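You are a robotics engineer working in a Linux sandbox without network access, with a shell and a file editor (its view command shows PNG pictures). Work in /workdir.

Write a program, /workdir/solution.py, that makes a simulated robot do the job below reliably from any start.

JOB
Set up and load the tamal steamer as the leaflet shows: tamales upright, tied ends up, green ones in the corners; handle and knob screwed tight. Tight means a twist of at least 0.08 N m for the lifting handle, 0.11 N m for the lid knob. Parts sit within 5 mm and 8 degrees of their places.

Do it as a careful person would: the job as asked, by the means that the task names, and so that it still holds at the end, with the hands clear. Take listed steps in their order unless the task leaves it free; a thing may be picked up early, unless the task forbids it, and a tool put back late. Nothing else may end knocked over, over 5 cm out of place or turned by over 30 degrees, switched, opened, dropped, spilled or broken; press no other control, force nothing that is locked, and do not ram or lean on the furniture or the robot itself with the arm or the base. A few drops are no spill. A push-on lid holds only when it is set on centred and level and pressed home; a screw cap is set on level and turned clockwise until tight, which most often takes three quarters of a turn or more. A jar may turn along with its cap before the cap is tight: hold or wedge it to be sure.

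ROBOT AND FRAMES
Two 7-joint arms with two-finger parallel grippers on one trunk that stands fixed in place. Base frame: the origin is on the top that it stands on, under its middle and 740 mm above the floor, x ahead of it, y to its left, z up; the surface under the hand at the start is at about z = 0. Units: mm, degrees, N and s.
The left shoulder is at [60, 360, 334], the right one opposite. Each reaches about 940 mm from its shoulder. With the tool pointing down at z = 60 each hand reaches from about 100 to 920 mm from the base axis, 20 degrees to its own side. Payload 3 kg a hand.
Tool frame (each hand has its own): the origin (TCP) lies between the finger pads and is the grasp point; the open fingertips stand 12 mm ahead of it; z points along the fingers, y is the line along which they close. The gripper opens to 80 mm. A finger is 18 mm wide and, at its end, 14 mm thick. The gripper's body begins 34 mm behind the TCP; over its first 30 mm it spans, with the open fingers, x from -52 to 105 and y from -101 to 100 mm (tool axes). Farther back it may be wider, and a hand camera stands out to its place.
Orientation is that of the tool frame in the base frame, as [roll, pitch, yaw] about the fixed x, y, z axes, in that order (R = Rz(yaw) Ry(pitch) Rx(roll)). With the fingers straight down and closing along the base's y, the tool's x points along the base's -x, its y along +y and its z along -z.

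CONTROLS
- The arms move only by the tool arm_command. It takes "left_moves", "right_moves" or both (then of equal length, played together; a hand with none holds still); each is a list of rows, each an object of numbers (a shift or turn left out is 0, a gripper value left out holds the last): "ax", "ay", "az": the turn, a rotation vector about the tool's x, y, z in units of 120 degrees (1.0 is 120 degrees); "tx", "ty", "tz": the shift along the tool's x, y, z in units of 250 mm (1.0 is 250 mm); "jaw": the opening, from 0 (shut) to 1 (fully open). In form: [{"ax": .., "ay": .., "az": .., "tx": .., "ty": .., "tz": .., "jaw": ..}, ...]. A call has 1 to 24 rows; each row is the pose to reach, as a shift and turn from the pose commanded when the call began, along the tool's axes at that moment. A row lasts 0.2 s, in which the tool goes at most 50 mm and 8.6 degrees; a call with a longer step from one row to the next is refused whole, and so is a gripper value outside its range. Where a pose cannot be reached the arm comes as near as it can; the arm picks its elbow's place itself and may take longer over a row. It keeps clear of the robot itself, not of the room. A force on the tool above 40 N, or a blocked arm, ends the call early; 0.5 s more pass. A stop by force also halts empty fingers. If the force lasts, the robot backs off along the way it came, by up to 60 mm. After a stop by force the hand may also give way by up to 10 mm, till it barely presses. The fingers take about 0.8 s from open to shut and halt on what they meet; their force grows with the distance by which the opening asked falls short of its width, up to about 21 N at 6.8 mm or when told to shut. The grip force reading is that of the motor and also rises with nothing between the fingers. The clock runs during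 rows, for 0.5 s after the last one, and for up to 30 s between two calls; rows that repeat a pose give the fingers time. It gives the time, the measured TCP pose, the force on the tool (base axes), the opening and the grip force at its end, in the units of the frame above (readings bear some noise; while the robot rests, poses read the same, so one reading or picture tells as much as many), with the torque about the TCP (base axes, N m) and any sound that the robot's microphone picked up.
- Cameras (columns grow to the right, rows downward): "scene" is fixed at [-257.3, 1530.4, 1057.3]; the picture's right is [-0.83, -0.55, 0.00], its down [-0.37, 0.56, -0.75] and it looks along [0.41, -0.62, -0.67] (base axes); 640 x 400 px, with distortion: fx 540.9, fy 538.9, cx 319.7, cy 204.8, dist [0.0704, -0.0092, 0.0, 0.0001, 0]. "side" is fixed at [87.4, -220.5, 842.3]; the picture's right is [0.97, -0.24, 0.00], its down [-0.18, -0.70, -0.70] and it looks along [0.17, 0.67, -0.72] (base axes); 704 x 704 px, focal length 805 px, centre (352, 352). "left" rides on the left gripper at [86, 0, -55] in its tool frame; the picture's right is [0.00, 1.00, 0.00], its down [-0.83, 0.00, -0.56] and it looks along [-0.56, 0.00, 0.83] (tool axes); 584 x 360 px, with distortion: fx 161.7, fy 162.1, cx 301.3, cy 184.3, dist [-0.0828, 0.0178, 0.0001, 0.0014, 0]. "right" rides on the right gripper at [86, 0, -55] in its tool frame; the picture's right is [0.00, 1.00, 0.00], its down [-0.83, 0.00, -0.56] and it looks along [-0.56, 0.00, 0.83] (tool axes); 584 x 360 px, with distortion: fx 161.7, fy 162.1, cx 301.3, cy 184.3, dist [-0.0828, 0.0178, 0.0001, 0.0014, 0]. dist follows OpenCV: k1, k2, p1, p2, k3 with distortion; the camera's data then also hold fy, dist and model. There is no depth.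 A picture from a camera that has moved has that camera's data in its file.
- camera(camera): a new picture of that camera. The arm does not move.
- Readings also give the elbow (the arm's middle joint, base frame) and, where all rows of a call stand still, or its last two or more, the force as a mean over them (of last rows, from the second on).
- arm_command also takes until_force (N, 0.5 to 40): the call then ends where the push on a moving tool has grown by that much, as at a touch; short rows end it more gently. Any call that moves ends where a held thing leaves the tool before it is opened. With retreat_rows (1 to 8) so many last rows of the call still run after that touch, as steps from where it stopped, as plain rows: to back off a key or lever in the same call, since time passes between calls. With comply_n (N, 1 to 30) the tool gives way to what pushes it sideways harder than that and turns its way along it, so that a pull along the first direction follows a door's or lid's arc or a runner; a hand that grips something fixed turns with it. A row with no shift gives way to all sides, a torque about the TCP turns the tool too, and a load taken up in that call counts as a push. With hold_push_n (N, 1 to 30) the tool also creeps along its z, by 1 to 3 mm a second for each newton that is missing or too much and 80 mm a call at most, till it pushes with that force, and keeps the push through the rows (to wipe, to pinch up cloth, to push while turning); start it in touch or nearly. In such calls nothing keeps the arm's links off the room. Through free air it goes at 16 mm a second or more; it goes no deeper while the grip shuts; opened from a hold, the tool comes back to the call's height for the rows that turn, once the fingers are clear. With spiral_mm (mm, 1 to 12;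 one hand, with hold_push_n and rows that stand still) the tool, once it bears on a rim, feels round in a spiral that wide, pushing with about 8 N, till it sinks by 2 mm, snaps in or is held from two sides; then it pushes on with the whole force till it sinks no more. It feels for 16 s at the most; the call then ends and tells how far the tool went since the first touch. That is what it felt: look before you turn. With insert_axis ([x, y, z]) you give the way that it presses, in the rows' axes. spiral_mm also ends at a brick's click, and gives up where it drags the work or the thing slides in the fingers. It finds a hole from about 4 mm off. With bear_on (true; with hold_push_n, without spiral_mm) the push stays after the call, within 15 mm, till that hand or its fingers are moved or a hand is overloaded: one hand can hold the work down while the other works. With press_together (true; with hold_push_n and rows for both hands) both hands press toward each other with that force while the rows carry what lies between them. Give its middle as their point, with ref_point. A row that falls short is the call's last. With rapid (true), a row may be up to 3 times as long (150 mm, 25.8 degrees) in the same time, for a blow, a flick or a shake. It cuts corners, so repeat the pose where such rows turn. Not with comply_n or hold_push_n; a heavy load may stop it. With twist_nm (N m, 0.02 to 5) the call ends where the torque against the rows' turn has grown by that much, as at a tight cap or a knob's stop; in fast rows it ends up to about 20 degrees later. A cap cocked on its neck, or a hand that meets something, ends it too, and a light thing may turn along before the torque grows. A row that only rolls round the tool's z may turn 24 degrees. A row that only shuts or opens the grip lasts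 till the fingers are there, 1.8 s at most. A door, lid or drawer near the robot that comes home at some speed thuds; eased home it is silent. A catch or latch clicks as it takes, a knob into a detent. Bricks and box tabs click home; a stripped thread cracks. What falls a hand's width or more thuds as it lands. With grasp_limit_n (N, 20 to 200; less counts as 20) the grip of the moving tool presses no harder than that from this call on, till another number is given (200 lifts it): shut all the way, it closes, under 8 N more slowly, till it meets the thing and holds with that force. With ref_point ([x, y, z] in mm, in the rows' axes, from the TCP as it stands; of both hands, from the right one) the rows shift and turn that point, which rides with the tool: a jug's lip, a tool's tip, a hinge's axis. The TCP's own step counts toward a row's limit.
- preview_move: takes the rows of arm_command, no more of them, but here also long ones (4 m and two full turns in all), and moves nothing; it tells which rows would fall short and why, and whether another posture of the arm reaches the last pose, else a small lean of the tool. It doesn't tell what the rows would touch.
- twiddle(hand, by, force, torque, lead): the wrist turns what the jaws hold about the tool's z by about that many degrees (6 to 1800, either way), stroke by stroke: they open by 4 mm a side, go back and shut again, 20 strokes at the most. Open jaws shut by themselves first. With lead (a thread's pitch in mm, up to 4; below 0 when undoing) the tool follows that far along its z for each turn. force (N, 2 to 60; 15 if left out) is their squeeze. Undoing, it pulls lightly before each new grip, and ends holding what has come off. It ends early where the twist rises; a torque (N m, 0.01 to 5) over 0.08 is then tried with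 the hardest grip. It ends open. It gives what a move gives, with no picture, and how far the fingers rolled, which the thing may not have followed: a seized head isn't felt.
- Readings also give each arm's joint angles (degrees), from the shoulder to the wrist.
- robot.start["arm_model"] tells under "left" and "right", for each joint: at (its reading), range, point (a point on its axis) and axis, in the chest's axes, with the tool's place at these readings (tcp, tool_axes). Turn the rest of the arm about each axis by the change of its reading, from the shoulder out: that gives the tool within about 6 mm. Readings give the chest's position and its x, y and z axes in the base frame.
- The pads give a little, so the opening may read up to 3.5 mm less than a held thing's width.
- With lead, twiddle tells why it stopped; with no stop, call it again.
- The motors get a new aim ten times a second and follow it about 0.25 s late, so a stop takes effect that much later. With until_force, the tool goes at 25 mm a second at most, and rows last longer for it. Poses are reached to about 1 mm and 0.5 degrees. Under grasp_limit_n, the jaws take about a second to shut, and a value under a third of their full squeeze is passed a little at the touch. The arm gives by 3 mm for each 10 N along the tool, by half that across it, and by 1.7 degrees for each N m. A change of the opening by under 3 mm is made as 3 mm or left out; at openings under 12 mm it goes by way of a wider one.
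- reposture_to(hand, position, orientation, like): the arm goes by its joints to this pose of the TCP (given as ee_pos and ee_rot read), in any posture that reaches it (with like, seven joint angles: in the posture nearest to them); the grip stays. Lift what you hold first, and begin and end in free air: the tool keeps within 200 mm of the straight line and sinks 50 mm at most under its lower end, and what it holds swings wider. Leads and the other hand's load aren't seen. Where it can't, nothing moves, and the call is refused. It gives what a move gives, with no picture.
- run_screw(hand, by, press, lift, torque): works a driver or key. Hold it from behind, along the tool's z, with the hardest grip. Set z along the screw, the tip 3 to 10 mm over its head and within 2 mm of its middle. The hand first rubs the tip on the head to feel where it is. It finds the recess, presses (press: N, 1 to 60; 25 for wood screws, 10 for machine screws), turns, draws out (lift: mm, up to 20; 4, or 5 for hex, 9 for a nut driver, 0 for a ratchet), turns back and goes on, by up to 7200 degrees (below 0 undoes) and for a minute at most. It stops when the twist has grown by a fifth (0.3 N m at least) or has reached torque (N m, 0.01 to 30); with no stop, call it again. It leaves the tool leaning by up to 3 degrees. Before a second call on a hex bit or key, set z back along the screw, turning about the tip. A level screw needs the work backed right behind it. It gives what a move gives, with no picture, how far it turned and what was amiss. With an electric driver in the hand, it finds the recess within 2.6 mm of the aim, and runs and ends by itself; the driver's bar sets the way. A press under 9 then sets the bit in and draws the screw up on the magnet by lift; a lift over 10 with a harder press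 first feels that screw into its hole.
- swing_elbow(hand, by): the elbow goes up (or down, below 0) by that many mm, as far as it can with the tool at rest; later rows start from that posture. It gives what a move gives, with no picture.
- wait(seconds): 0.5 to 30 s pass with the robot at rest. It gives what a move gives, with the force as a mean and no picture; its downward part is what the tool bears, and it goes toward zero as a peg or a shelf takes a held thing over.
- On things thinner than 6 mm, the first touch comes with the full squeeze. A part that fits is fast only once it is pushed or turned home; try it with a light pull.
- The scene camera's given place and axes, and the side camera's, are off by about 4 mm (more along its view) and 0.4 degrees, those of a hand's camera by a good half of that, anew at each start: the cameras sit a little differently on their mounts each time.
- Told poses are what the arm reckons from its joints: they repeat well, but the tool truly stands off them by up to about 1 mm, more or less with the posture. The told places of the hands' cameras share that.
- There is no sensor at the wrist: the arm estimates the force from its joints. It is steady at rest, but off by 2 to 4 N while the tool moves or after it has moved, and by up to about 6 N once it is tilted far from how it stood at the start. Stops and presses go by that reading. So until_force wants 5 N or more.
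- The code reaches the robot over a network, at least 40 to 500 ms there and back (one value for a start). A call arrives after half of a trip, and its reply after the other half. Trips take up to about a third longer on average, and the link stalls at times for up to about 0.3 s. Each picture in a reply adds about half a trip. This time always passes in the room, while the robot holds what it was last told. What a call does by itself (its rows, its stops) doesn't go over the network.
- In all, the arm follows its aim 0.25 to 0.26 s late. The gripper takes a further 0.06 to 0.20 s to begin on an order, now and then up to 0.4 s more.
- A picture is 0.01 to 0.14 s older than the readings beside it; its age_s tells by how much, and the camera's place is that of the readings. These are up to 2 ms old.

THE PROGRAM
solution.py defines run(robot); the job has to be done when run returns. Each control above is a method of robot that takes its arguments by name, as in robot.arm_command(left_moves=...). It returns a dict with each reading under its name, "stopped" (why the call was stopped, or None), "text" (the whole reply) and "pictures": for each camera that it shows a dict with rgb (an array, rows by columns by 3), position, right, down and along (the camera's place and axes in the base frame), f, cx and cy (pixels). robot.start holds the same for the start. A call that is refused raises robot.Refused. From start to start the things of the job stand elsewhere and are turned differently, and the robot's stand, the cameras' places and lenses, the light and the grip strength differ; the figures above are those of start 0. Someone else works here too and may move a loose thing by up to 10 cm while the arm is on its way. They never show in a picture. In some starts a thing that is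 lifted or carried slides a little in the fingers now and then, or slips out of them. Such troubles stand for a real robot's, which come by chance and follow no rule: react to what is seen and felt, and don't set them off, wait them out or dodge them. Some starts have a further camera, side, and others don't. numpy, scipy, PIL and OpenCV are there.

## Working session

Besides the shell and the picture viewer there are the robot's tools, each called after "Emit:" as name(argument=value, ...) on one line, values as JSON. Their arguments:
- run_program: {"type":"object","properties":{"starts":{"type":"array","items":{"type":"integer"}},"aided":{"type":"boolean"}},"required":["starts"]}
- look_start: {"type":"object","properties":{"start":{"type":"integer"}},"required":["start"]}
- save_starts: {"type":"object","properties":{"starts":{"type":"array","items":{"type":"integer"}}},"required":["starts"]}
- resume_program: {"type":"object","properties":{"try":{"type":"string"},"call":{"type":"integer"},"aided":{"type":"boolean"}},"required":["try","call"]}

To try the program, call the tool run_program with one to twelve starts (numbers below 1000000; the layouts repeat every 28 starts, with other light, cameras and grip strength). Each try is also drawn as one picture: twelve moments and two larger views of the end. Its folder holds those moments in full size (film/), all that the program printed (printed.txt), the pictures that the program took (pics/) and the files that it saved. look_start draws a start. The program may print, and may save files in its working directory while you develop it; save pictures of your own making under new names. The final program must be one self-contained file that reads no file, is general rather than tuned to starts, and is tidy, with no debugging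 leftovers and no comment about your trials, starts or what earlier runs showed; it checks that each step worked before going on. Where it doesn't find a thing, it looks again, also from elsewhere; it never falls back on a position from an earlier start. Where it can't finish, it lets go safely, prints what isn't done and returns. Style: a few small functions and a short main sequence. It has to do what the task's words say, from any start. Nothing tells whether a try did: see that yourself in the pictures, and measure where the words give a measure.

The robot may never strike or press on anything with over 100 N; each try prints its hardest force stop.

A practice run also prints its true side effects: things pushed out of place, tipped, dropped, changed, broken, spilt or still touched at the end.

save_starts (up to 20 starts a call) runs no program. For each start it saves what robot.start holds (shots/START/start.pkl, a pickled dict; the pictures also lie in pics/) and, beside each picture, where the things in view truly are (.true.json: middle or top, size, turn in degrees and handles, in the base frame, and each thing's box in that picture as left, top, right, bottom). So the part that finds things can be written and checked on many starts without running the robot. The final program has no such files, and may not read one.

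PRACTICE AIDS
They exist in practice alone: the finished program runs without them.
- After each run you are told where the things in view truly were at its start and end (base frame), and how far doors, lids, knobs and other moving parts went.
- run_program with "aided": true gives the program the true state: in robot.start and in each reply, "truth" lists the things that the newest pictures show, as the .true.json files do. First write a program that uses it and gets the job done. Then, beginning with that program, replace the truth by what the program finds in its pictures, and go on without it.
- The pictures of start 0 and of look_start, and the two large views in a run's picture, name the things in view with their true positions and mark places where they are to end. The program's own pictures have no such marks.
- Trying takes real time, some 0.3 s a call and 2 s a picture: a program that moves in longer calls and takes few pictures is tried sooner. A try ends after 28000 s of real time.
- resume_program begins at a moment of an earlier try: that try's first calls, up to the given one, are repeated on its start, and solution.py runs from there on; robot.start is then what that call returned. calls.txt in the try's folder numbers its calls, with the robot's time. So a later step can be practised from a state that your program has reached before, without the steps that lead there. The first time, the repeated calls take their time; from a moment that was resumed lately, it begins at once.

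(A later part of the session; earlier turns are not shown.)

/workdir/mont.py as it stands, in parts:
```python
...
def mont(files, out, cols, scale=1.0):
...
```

```bash
cd /workdir && ls && cat src/arm.py && cat geo.py && cat solution.py
```

```text
explib.py
geo.py
kin.py
lay.py
lf.py
mont.py
pics
runs
s1.py
s2.py
s3.py
s4.py
s5.py
s6.py
s7.py
shots
solution.py
src
start0
v
import cv2
import numpy as np
from scipy.optimize import least_squares
from scipy.spatial.transform import Rotation

UP = np.array([0.0, 0.0, 1.0])
CAMERA_MOUNT = np.array([86.0, 0.0, -55.0])
OVERHEAD = 34.0


class Trouble(Exception):
    pass


def turn(axis, degrees):
    return Rotation.from_euler(axis, degrees, degrees=True).as_matrix()


def heading(yaw):
    return np.array([np.cos(np.radians(yaw)), np.sin(np.radians(yaw)), 0.0])


def at(point, z):
    return np.array([point[0], point[1], z], float)


def tool_axes(yaw, lean):
    return turn("z", yaw) @ turn("y", lean) @ np.diag([-1.0, 1.0, -1.0])


class Arm:
    def __init__(self, robot, side):
        self.robot, self.side, self.yaw = robot, side, 0.0
        self.reply = robot.start
        self.adopt(1.0)

    def read(self, name):
        return self.reply[f"{self.side}_{name}"]

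    def measured(self):
        return np.array(self.read("ee_pos"), float), turn("xyz", self.read("ee_rot"))

    def adopt(self, share):
        pos, rot = self.measured()
        if share < 1:
            gap = Rotation.from_matrix(self.rot.T @ rot).as_rotvec()
            self.pos = self.pos + share * (pos - self.pos)
            self.rot = self.rot @ Rotation.from_rotvec(share * gap).as_matrix()
            return
        self.pos, self.rot, self.goal = pos, rot, pos
        yaw = np.degrees(np.arctan2(-rot[0, 1], rot[1, 1]))
        self.yaw += (yaw - self.yaw + 180) % 360 - 180
        self.lean = np.degrees(np.arctan2(rot[2, 0], -rot[2, 2]))

    def row(self, pos, rot):
        shift = self.rot.T @ (pos - self.pos) / 250
        twist = Rotation.from_matrix(self.rot.T @ rot).as_rotvec(degrees=True) / 120
        return dict(zip(("tx", "ty", "tz", "ax", "ay", "az"), map(float, [*shift, *twist])))

    def send(self, rows, **options):
        self.reply = self.robot.arm_command(**{f"{self.side}_moves": rows}, **options)
        return self.reply["stopped"]

    def move(self, pos=None, yaw=None, lean=None, jaw=None, step=40, **options):
        here = np.r_[self.goal, self.yaw, self.lean]
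        there = np.r_[self.goal if pos is None else pos, self.yaw if yaw is None else yaw, self.lean if lean is None else lean]
        way = there - here
        count = max(1, int(np.ceil(max(np.linalg.norm(way[:3]) / step, np.hypot(*way[3:]) / 7.5))))
        path = [here + way * (k + 1) / count for k in range(count)]
        for first in range(0, count, 22):
            part = path[first:first + 22]
            rows = [self.row(p[:3], tool_axes(*p[3:])) for p in part]
            if jaw is not None:
                rows[0]["jaw"] = jaw / 80
            stopped = self.send(rows, **options)
            self.goal = self.pos = part[-1][:3]
            self.yaw, self.lean = part[-1][3:]
            self.rot = tool_axes(self.yaw, self.lean)
            pos, rot = self.measured()
            if stopped:
                self.adopt(1.0)
                return stopped
            if np.linalg.norm(pos - self.pos) > 5 or np.trace(rot.T @ self.rot) < 2.997:
                print(self.reply['text'][-700:])
                self.adopt(1.0)
                raise Trouble("the arm fell short of a pose")
            self.adopt(0.3)
        return None

    def jaws(self, opening):
        return self.send([{"jaw": opening / 80}])
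import numpy as np, cv2, json, pickle
from scipy.spatial.transform import Rotation as Rot
def loadpic(png):
    c=json.load(open(png[:-4]+'.json'))
    c={k:(np.array(v,float) if isinstance(v,list) else v) for k,v in c.items()}
    c['rgb']=cv2.imread(png)[:,:,::-1].copy()
    return c
def KD(c):
    return np.array([[c['f'],0,c['cx']],[0,c.get('fy',c['f']),c['cy']],[0,0,1.]]), np.array(c.get('dist',np.zeros(5)),float)
def axes(c):
    return np.array([c['right'],c['down'],c['along']],float)
def project(c,P):
    P=np.asarray(P,float); q=(P-c['position'])@axes(c).T
    x,y=q[...,0]/q[...,2],q[...,1]/q[...,2]
    k1,k2,p1,p2,k3=c.get('dist',np.zeros(5)); r2=x*x+y*y
    g=1+k1*r2+k2*r2*r2+k3*r2**3
    xd=x*g+2*p1*x*y+p2*(r2+2*x*x); yd=y*g+p1*(r2+2*y*y)+2*p2*x*y
    return np.stack([c['f']*xd+c['cx'],c.get('fy',c['f'])*yd+c['cy']],-1)
def ray(c,uv):
    K,D=KD(c); uv=np.asarray(uv,float)
    n=cv2.undistortPointsIter(uv.reshape(-1,1,2),K,D,None,None,(3,50,1e-9)).reshape(-1,2)
    d=np.c_[n,np.ones(len(n))]@axes(c)
    return (d/np.linalg.norm(d,axis=1,keepdims=True)).reshape(uv.shape[:-1]+(3,))
def onz(c,uv,z):
    d=ray(c,uv); t=(z-c['position'][2])/d[...,2]
    return c['position']+d*t[...,None] if d.ndim>1 else c['position']+d*t
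def tri(obs):
    A=np.zeros((3,3));b=np.zeros(3)
    for c,uv in obs:
        d=ray(c,uv);M=np.eye(3)-np.outer(d,d);A+=M;b+=M@c['position']
    return np.linalg.solve(A,b)
def plane(c,o,ex,ey,w,h,res):
    xs=(np.arange(int(w/res))-w/res/2)*res; ys=(np.arange(int(h/res))-h/res/2)*res
    P=np.asarray(o,float)+xs[None,:,None]*np.asarray(ex,float)+ys[:,None,None]*np.asarray(ey,float)
    uv=project(c,P).astype(np.float32)
    return cv2.remap(c['rgb'],uv[...,0],uv[...,1],cv2.INTER_CUBIC)
def save(f,rgb): cv2.imwrite(f,np.ascontiguousarray(rgb[:,:,::-1]))
import cv2
import numpy as np
from scipy.optimize import least_squares
from scipy.spatial.transform import Rotation

UP = np.array([0.0, 0.0, 1.0])
CAMERA_MOUNT = np.array([86.0, 0.0, -55.0])
OVERHEAD = 34.0


class Trouble(Exception):
    pass


def turn(axis, degrees):
    return Rotation.from_euler(axis, degrees, degrees=True).as_matrix()


def heading(yaw):
    return np.array([np.cos(np.radians(yaw)), np.sin(np.radians(yaw)), 0.0])


def at(point, z):
    return np.array([point[0], point[1], z], float)


def tool_axes(yaw, lean):
    return turn("z", yaw) @ turn("y", lean) @ np.diag([-1.0, 1.0, -1.0])


class Arm:
    def __init__(self, robot, side):
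        self.robot, self.side, self.yaw = robot, side, 0.0
        self.reply = robot.start
        self.adopt(1.0)

    def read(self, name):
        return self.reply[f"{self.side}_{name}"]

    def measured(self):
        return np.array(self.read("ee_pos"), float), turn("xyz", self.read("ee_rot"))

    def adopt(self, share):
        pos, rot = self.measured()
        if share < 1:
            gap = Rotation.from_matrix(self.rot.T @ rot).as_rotvec()
            self.pos = self.pos + share * (pos - self.pos)
            self.rot = self.rot @ Rotation.from_rotvec(share * gap).as_matrix()
            return
        self.pos, self.rot, self.goal = pos, rot, pos
        yaw = np.degrees(np.arctan2(-rot[0, 1], rot[1, 1]))
        self.yaw += (yaw - self.yaw + 180) % 360 - 180
        self.lean = np.degrees(np.arctan2(rot[2, 0], -rot[2, 2]))

    def row(self, pos, rot):
        shift = self.rot.T @ (pos - self.pos) / 250
        twist = Rotation.from_matrix(self.rot.T @ rot).as_rotvec(degrees=True) / 120
        return dict(zip(("tx", "ty", "tz", "ax", "ay", "az"), map(float, [*shift, *twist])))

    def send(self, rows, **options):
        self.reply = self.robot.arm_command(**{f"{self.side}_moves": rows}, **options)
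        return self.reply["stopped"]

    def move(self, pos=None, yaw=None, lean=None, jaw=None, step=40, **options):
        here = np.r_[self.goal, self.yaw, self.lean]
        there = np.r_[self.goal if pos is None else pos, self.yaw if yaw is None else yaw, self.lean if lean is None else lean]
        way = there - here
        count = max(1, int(np.ceil(max(np.linalg.norm(way[:3]) / step, np.hypot(*way[3:]) / 7.5))))
        path = [here + way * (k + 1) / count for k in range(count)]
        for first in range(0, count, 22):
            part = path[first:first + 22]
            rows = [self.row(p[:3], tool_axes(*p[3:])) for p in part]
            if jaw is not None:
                rows[0]["jaw"] = jaw / 80
            stopped = self.send(rows, **options)
            self.goal = self.pos = part[-1][:3]
            self.yaw, self.lean = part[-1][3:]
            self.rot = tool_axes(self.yaw, self.lean)
            pos, rot = self.measured()
            if stopped:
                self.adopt(1.0)
                return stopped
            if np.linalg.norm(pos - self.pos) > 5 or np.trace(rot.T @ self.rot) < 2.997:
                print(self.reply['text'][-700:])
                self.adopt(1.0)
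                raise Trouble("the arm fell short of a pose")
            self.adopt(0.3)
        return None

    def jaws(self, opening):
        return self.send([{"jaw": opening / 80}])
import pickle
LOG=[]
def snap(a,tag):
    r=a.robot.camera(camera='left');c=r['pictures']['left']
    LOG.append(dict(tag=tag,pic=c,truth=r.get('truth'),pos=a.read('ee_pos'),rot=a.read('ee_rot'),q=a.read('joint angles'),width=a.read('gripper_width')))
    pickle.dump(LOG,open('log.pkl','wb'));return r
def over(a,xy,h,yaw):
    a.move(at(xy,h)-tool_axes(yaw,OVERHEAD)@CAMERA_MOUNT,yaw,OVERHEAD,jaw=80)
def N(r,n): return sorted([t for t in r['truth'] if n in t['name']],key=lambda t:t['centre'][1])
def ground(c,uv,z):
    K=np.array([[c['f'],0,c['cx']],[0,c['fy'],c['cy']],[0,0,1.]])
    n=cv2.undistortPoints(np.array(uv,float).reshape(-1,1,2),K,np.array(c['dist'],float)).reshape(-1,2)
    d=np.c_[n,np.ones(len(n))]@np.array([c['right'],c['down'],c['along']]);p=np.array(c['position'])
    return p+d*((z-p[2])/d[:,2])[:,None]
def run(robot):
    a=Arm(robot,'left');b=Arm(robot,'right')
    b.move(at(b.goal,380));b.move([420,-360,380])
    a.move(at(a.goal,330));a.move([380,600,330])
    over(a,(330,330),360,0);rA=snap(a,'A')
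    over(a,(330,800),400,-90);rB=snap(a,'B')
    rack=N(rB,'rack')[0]['centre'];lid=N(rB,'lid')[-1]['centre'];pot=N(rA,'pot')[0]['centre']
    a.move(at(rack,200),0,0);snap(a,'rack_high')
    over(a,rack,215,0);snap(a,'rack_over')
    a.move(at(rack,110),-90,0);snap(a,'rack-90');a.move(None,90);snap(a,'rack90');a.move(at(rack,100),0);snap(a,'rack0')
    a.move(at(rack,170));a.move([200,700,170]);r=snap(a,'small')
    c=r['pictures']['left'];g=np.array(c['rgb']).max(2);m=(g<0.3*np.median(g)).astype(np.uint8);m[225:]=0
    n,l,st,ce=cv2.connectedComponentsWithStats(m);P=ground(c,ce,24)
    ok=[k for k in range(1,n) if 80<P[k,0]<230 and 560<P[k,1]<760 and 250<st[k,4]<1200]
    h=N(rB,'handle')[0]['centre'];a.move(at(h,115),jaw=50);snap(a,'handle');a.move(at(h,170))
    if ok:
        K=P[ok[0]];a.move(at(K,170));a.move(at(K,100));snap(a,'knob100');a.move(at(K,65));snap(a,'knob');a.move(at(K,170))
    D=N(rB,'divider')
    over(a,(340,D[1]['centre'][1]+17),250,0);snap(a,'stand')
    for d in (D[0],D[3]):
        a.move([304,d['centre'][1],150],0,0,jaw=20);snap(a,'div')
    a.move([304,D[3]['centre'][1],100]);snap(a,'divlow');a.move(at(a.goal,200))
    a.move(at(lid,200),jaw=60);a.move(at(lid,120));snap(a,'lid');a.move(at(lid,220))
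    a.move(at(pot,220),jaw=80);a.move(at(pot,175),90);snap(a,'pot90');a.move(None,0);snap(a,'pot0');a.move(None,-90);snap(a,'pot-90');a.move(at(pot,250),0)
    over(a,(330,270),270,0);r=snap(a,'board')
    for t in (N(r,'banana')[0],N(r,'corn')[2]):
        w=t['yaw']+90;g=at(np.array(t['centre'])+41*heading(w),31);a.move(g+[45,0,110],w,40,jaw=40);a.move(g+[30,0,60]);snap(a,'tamal');a.move(g+[45,0,140])
```

```bash
cd /workdir && cat kin.py s5.py s7.py lay.py mont.py explib.py
```

```text
import numpy as np,pickle
from scipy.spatial.transform import Rotation as Rot
from scipy.optimize import least_squares
S=pickle.load(open('/workdir/shots/0/start.pkl','rb'))
def fk(q,h='left',all=False):
    m=S['arm_model'][h];R=np.eye(3);t=np.zeros(3);pts=[];axs=[]
    for k in range(7):
        p=np.array(m['point'][k]);a=np.array(m['axis'][k])
        pts.append(R@p+t+[0,0,334]);axs.append(R@a)
        Q=Rot.from_rotvec(a/np.linalg.norm(a)*np.radians(q[k]-m['at'][k])).as_matrix()
        t=t+R@(p-Q@p);R=R@Q
    P=R@np.array(m['tcp'])+t+[0,0,334];O=R@np.array(m['tool_axes']).T
    return (P,O,np.array(pts),np.array(axs)) if all else (P,O)
def ik(p,R,q0,h='left',w=0.02):
    rg=np.array(S['arm_model'][h]['range']);q0=np.clip(q0,rg[:,0]+1,rg[:,1]-1)
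    def f(q):
        P,O=fk(q,h)
        return np.r_[P-p,Rot.from_matrix(O@R.T).as_rotvec()*300,(q-q0)*w]
    r=least_squares(f,q0,bounds=(rg[:,0],rg[:,1]))
    return r.x,np.linalg.norm(r.fun[:6])
import sys;sys.path.insert(0,'/workdir')
from kin import *
from explib import O
rg=np.array(S['arm_model']['right']['range'])
def ikm(p,R,q0,h='right'):
    rg=np.array(S['arm_model'][h]['range']);mid=rg.mean(1);half=(rg[:,1]-rg[:,0])/2
    def f(q):
        P,Oo=fk(q,h)
        return np.r_[P-p,Rot.from_matrix(Oo@R.T).as_rotvec()*300,((q-mid)/half)**4*3,(q-q0)*0.01]
    r=least_squares(f,np.clip(q0,rg[:,0]+1,rg[:,1]-1),bounds=(rg[:,0],rg[:,1]))
    return r.x,np.linalg.norm(r.fun[:6]),np.min(np.minimum(r.x-rg[:,0],rg[:,1]-r.x))
if __name__=='__main__':
  for H in ([450,170,150],[450,230,150],[420,280,170],[480,120,150]):
    for yaw in (0,20,40,60,90):
      for lean in (10,25):
        q=np.array(S['arm_model']['right']['at']);q,e,m=ikm(np.array([350,240,100]),O(0,lean),q)
        for k in range(1,7):
            q,e,m=ikm(np.array([350,240,100])+(np.array(H)-[350,240,100])*k/6,O(yaw*k/6,lean-15*k),q)
        print(H,yaw,lean,np.round(q),round(e,1),round(m),np.round(fk(q,'right',True)[2][[3,5]]).tolist())
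from lay import *
from explib import O
def box(x,y,z,d=8):
    g=[np.linspace(a,b,max(2,int(np.ceil((b-a)/d))+1)) for a,b in (x,y,z)]
    return np.stack(np.meshgrid(*g),-1).reshape(-1,3)
HAND=np.vstack([box((-32,32),(-101,101),(-100,-34)),box((-52,-32),(-20,20),(-90,-38)),box((60,112),(-21,21),(-80,-43))])
def potd(P,c,yaw):
    q=P[:,:2]-c;r=np.linalg.norm(q,axis=1)
    d=np.hypot(np.maximum(r-94.5,0),np.maximum(P[:,2]-98,0))
    return d.min()
for s in range(28):
    L=layout(s);p=named(L,'pot')[0];o=[]
    for n in ('banana','corn'):
      for t in named(L,n)[-2:]:
        w=t['yaw']+90;u=np.array([np.cos(np.radians(w)),np.sin(np.radians(w)),0]);g=np.array(t['centre'])+u*41;g[2]=31
        o.append(n[0]+' '+' '.join('%3d'%potd(g+HAND@O(w,l).T,np.array(p['centre'][:2]),0) for l in (20,40)))
    print(s,' | '.join(o))
import json,glob,numpy as np
def layout(s):
    L={}
    for f in glob.glob(f'/workdir/shots/{s}/pics/*.true.json'):
        d=json.load(open(f));d=d if isinstance(d,list) else d.get('things',d)
        for t in d: L[(t['name'],tuple(t['centre']))]=t
    return list(L.values())
def named(L,n): return sorted([t for t in L if n in t['name']],key=lambda t:t['centre'][1])
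import sys, cv2, numpy as np
def mont(files, out, cols, scale=1.0):
    ims=[]
    for f in files:
        im=cv2.imread(f) if isinstance(f,str) else f
        if scale!=1: im=cv2.resize(im,None,fx=scale,fy=scale,interpolation=cv2.INTER_AREA if scale<1 else cv2.INTER_CUBIC)
        ims.append(im)
    h=max(i.shape[0] for i in ims); w=max(i.shape[1] for i in ims)
    rows=(len(ims)+cols-1)//cols
    M=np.zeros((rows*h,cols*w,3),np.uint8)
    for k,i in enumerate(ims):
        M[(k//cols)*h:(k//cols)*h+i.shape[0],(k%cols)*w:(k%cols)*w+i.shape[1]]=i
    cv2.imwrite(out,M)
if __name__=='__main__':
    mont(sys.argv[4:],sys.argv[1],int(sys.argv[2]),float(sys.argv[3]))
import numpy as np
from scipy.spatial.transform import Rotation as Rot
DOWN=np.diag([-1.,1,-1])
def pose(r,h='left'):
    return np.array(r[h+'_ee_pos'],float),Rot.from_euler('xyz',r[h+'_ee_rot'],degrees=True).as_matrix()
def rot(ax,a): return Rot.from_euler(ax,a,degrees=True).as_matrix()
def O(yaw=0,tilt=0): return rot('z',yaw)@rot('y',tilt)@DOWN
def ang(A,B): return np.degrees(Rot.from_matrix(A.T@B).magnitude())
class Arm:
    def __init__(s,robot,h='left'):
        s.robot=robot;s.h=h;s.r=robot.start;s.p,s.R=pose(s.r,h)
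    def rows(s,pts,jaw=None):
        out=[]
        for p,R in pts:
            t=s.R.T@(p-s.p)/250; a=np.degrees(Rot.from_matrix(s.R.T@R).as_rotvec())/120
            row=dict(tx=t[0],ty=t[1],tz=t[2],ax=a[0],ay=a[1],az=a[2])
            row={k:float(v) for k,v in row.items()}
            if jaw is not None: row['jaw']=jaw/80
            out.append(row)
        return out
    def go(s,p,R=None,jaw=None,step=40,turn=8,**kw):
        p=np.array(p,float);R=s.R if R is None else R
        rv=Rot.from_matrix(s.R.T@R).as_rotvec()
        n=max(1,int(np.ceil(max(np.linalg.norm(p-s.p)/step,np.degrees(np.linalg.norm(rv))/turn))))
        pts=[(s.p+(p-s.p)*k/n,s.R@Rot.from_rotvec(rv*k/n).as_matrix()) for k in range(1,n+1)]
        while pts:
            ch,pts=pts[:20],pts[20:]
            s.r=s.robot.arm_command(**{s.h+'_moves':s.rows(ch,jaw)},**kw)
            s.p,s.R=ch[-1]
            mp,mR=pose(s.r,s.h)
            if s.r['stopped']:
                print('STOP',s.r['stopped'][:90]);s.p,s.R=mp,mR;break
            if np.linalg.norm(mp-s.p)>6 or ang(mR,s.R)>3:
                print(s.r['text']);raise RuntimeError('short')
        return s.r
    def sync(s,r): s.r=r;s.p,s.R=pose(r,s.h)
    def show(s,tag='',q=False):
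        r=s.r;h=s.h
        print(tag,'t',r['clock'],'cmd',np.round(s.p,1),'pos',r[h+'_ee_pos'],r[h+'_ee_rot'],'F',r[h+'_force'],'T',r[h+'_torque'],'w',r[h+'_gripper_width'],r[h+'_grip_force'],r[h+'_joint angles'] if q else '')
    def look(s):
        return s.robot.camera(camera=s.h)
def T(r,name,k=0):
    return np.array([t for t in r['truth'] if t['name']==name][k]['centre'])
def tr(r,*names):
    for t in r.get('truth',[]):
        if any(n in t['name'] for n in names): print('   TRUE',t['name'],t['centre'],t['yaw'],t['tilt'],t['foot_top_z'])
def extra(r):
    ls=[l for l in r['text'].split('\n') if not l.startswith(('left_','right_','chest','clock'))]
    print('   TEXT',ls,[k for k in r if k not in('stopped','text','clock','pictures','truth') and not k.startswith(('left_','right_','chest'))])
def camrel(r,h='left'):
    p,R=pose(r,h);c=r['pictures'][h];return np.round(R.T@(c['position']-p),2),np.round(R.T@c['along'],4)
def get(r,name):
    return [t for t in r['truth'] if t['name']==name][0]
def rack_in(a):
    rack=T(a.robot.start,'steaming rack')
    a.go([rack[0],rack[1],120],DOWN,jaw=40)
    r=a.look();rack=T(r,'steaming rack');pot=T(a.robot.start,'tamal steamer pot')
    a.go([rack[0],rack[1],100]);a.go([rack[0],rack[1],55]);a.go(a.p,jaw=0);a.show('grip')
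    a.go([rack[0],rack[1],200]);a.go([pot[0],pot[1],200]);a.go([pot[0],pot[1],90]);a.go([pot[0],pot[1],66],step=4,until_force=6);a.show('down')
    a.go(a.p,jaw=20);extra(a.r);a.go([pot[0],pot[1],170],jaw=50);r=a.look();tr(r,'rack','pot')
    return T(r,'steaming rack')
def handle_over(a,rk):
    a.go([195,780,140]);h=T(a.look(),'lifting handle');a.go([h[0],h[1],68]);a.go(a.p,jaw=0);a.show('grip')
    a.go([195,780,200]);a.go([rk[0],rk[1],200],O(140));a.go([rk[0],rk[1],128]);h=T(a.look(),'lifting handle');print(h,rk)
    a.go(a.p+[rk[0]-h[0],rk[1]-h[1],0])
def notes(r): return [l for l in r['text'].split('\n') if not l.startswith(('left','right','chest','clock'))]
def settle(a,p,R,n=3):
    for k in range(n):
        mp,mR=pose(a.r,a.h)
        e=np.array(p)-mp
        if np.linalg.norm(e)<0.25 and ang(mR,R)<0.15: break
        a.go(a.p+e,R@mR.T@a.R)
def screw(a,xy,z,width,press=10,y0=140):
    robot=a.robot;tot=0
    for stroke in range(7):
        r=robot.arm_command(left_moves=[dict(az=15*(i+1)/120) for i in range(18)],hold_push_n=press,twist_nm=0.15);a.sync(r)
        a.show('stroke');print(notes(r))
        if r['stopped']:
            o=[]
            for k in range(6):
                r=robot.arm_command(left_moves=[dict(az=2/120),dict(az=4/120)],hold_push_n=press);o.append((r['left_torque'][2],r['left_force'][2]))
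            print('nudges',o)
            if np.mean([x[0] for x in o])>0.25: break
        r=robot.arm_command(left_moves=[dict(tz=-3/250)]);r=robot.arm_command(left_moves=[dict(jaw=(width+10)/80)]);a.sync(r)
        a.go([xy[0],xy[1],z],O(5));a.go(a.p,O(y0));a.go(a.p,jaw=0)
    r=robot.arm_command(left_moves=[dict(tz=-3/250)]);r=robot.arm_command(left_moves=[dict(jaw=(width+10)/80)]);a.sync(r)
    a.go([xy[0],xy[1],z+60],O(0))
```

```bash
cd /workdir && cat > dump.py <<'EOF'
import pickle,sys,cv2,numpy as np
from mont import mont
s=sys.argv[1];L=pickle.load(open(f'runs/022_start{s}/log.pkl','rb'))
ims=[]
for e in L:
    im=np.ascontiguousarray(np.array(e['pic']['rgb'])[:,:,::-1]).copy()
    cv2.putText(im,e['tag'],(5,20),0,0.6,(0,255,255),2)
    if len(sys.argv)<3 or e['tag'] in sys.argv[2:]: ims.append(im)
    print(e['tag'],np.round(e['pos']),np.round(e['q']))
mont(ims,'v/a.png',3,1.0)
EOF
python3 dump.py 0 A B rack_high rack_over rack0 small handle knob100 knob stand
```

```text
A [370. 330. 267.] [ -2. -14.   6. 143.   3.  86.   2.]
B [329. 760. 306.] [-19. -21. -35. 148. -61.  36. -97.]
rack_high [178. 943. 200.] [-38.  23. -43. 116.  20.  49. -92.]
rack_over [217. 944. 122.] [-24.  46. -49. 105.   2.  55. -69.]
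rack-90 [178. 944. 110.] [ -70.   27.   -9.  117.    7.   36. -174.]
rack90 [179. 944. 110.] [-37.  36. -42. 115.  36.  42. -11.]
rack0 [177. 944. 100.] [-54.  31. -25. 117.  21.  36. -93.]
small [200. 700. 170.] [-41. -15. -29. 161. -14.  32. -58.]
handle [195. 780. 115.] [-38.   8. -32. 148.  11.  25. -80.]
knob100 [144. 647. 100.] [-44.  -9. -36. 173. -22.  16. -59.]
knob [144. 646.  66.] [-33.   2. -36. 172.  16.   6. -84.]
stand [380. 751. 156.] [-21.  23. -23. 117. -16.  68. -35.]
div [305. 700. 150.] [-28.  -2. -26. 153.  -2.  29. -53.]
div [305. 802. 149.] [-33.  12. -28. 136.  10.  34. -68.]
divlow [304. 802. 100.] [-35.  19. -24. 136.  16.  28. -73.]
lid [491. 952. 121.] [-40.  49. -19.  79.  18.  55. -63.]
pot90 [358. 552. 175.] [-33. -16.  -0. 164.  -0.  33.  57.]
pot0 [358. 552. 174.] [-19. -17. -16. 164.  -8.  33. -27.]
pot-90 [358. 552. 175.] [  -5.  -19.  -32.  163.  -18.   34. -110.]
board [371. 271. 176.] [ -1.  -3.  13. 146.   8.  71.   7.]
tamal [451. 164.  91.] [  5.  27.  16. 122.  10.  70.  19.]
tamal [315. 293.  91.] [ -1.   7.  12. 154.   6.  60.   5.]
```

View /workdir/v/a.png

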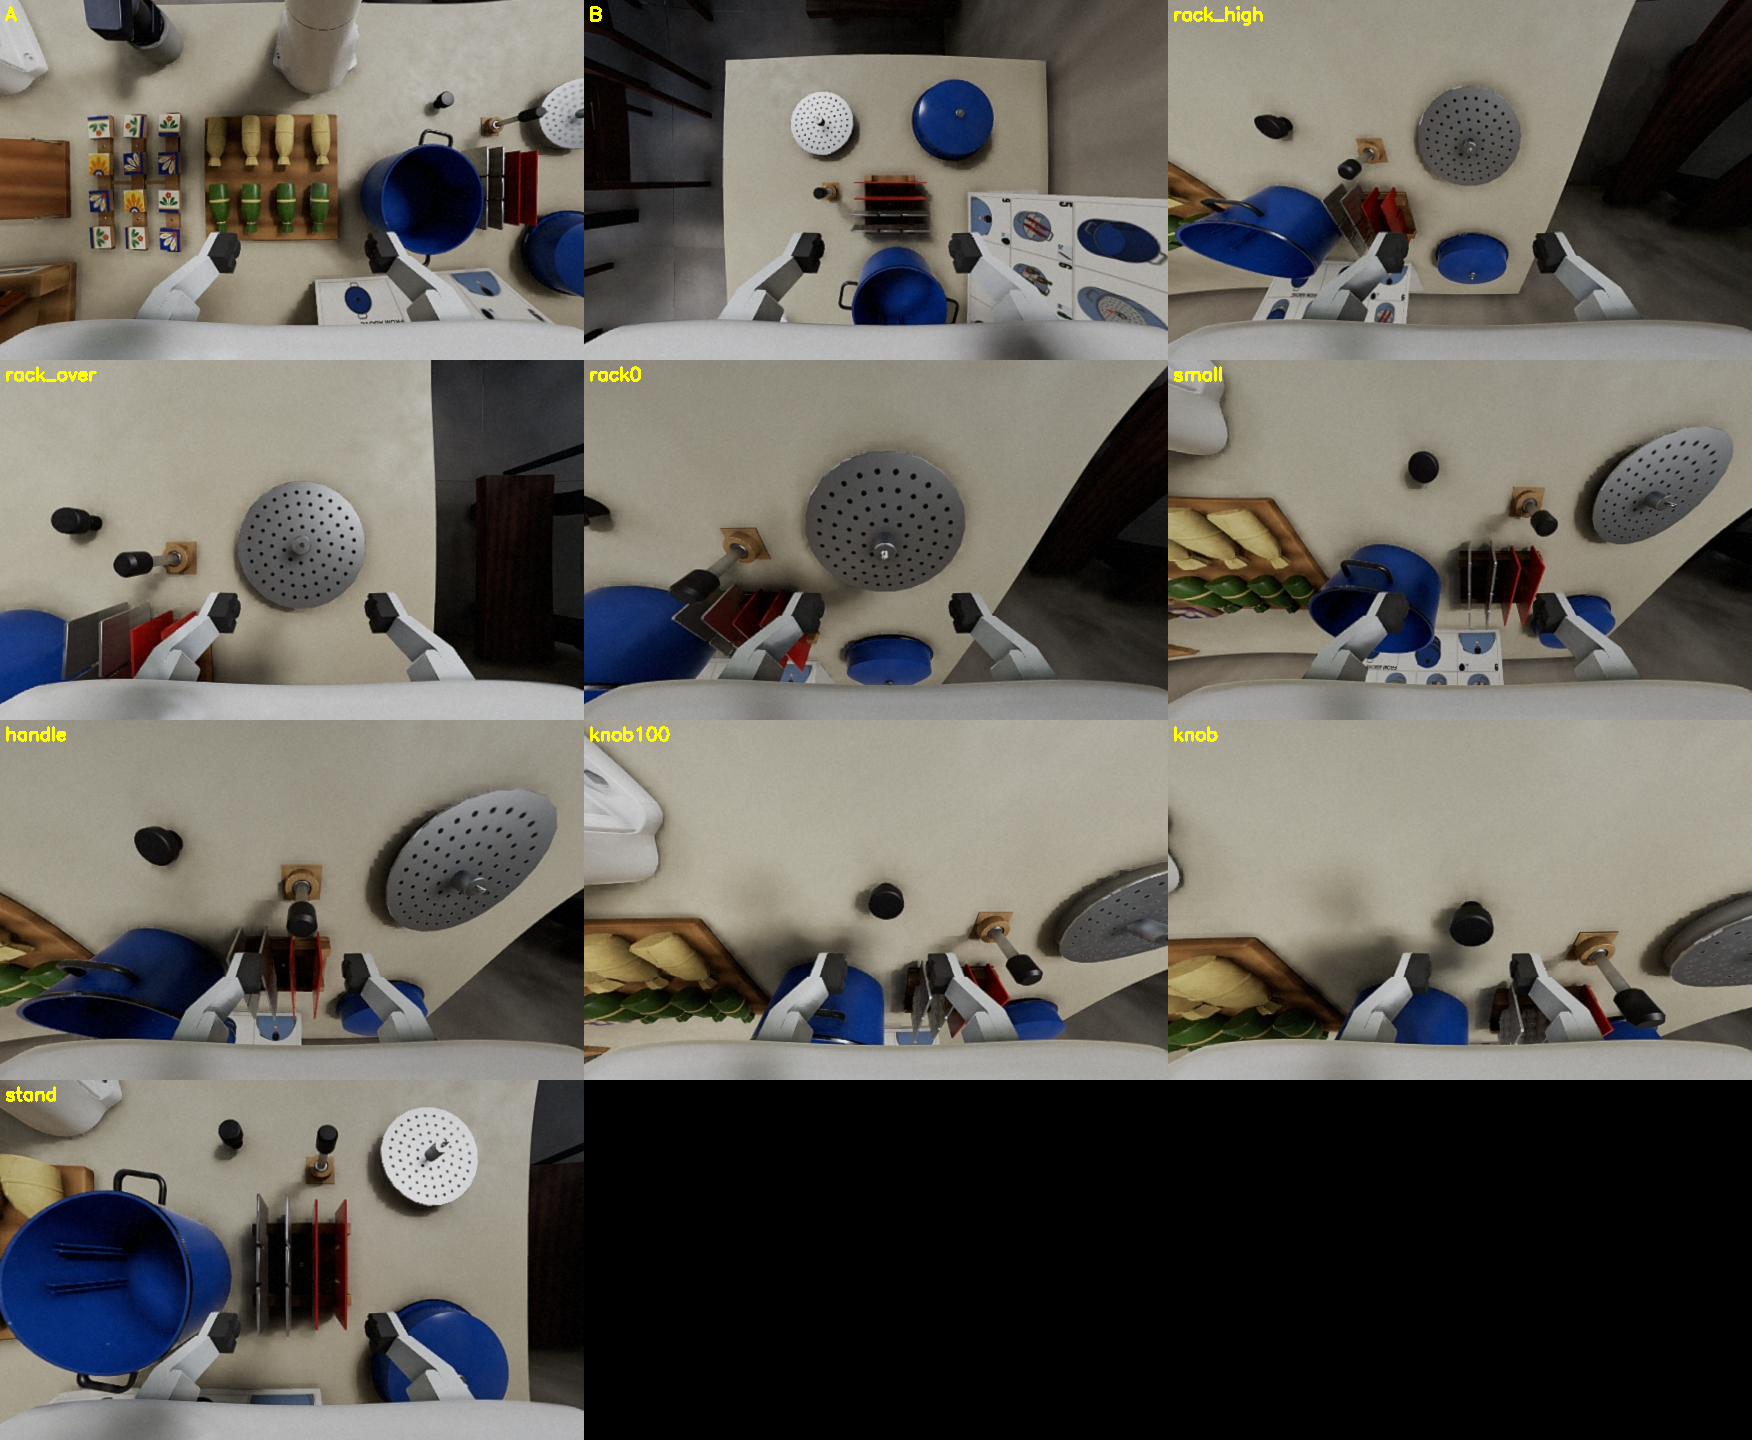

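```bash
cd /workdir && python3 dump.py 22 A B div divlow lid pot90 pot0 pot-90 board tamal stand >/dev/null; cp v/a.png v/b.png; python3 - <<'EOF'
import pickle,cv2,numpy as np
from mont import mont
ims=[]
for s in (6,19,9,12,16,30):
    L=pickle.load(open(f'runs/022_start{s}/log.pkl','rb'))
    for e in L:
        if e['tag'] in('B','rack_over'):
            ims.append(np.ascontiguousarray(np.array(e['pic']['rgb'])[:,:,::-1]))
mont(ims,'v/a.png',4,0.8)
EOF
```

```text
(no output)
```

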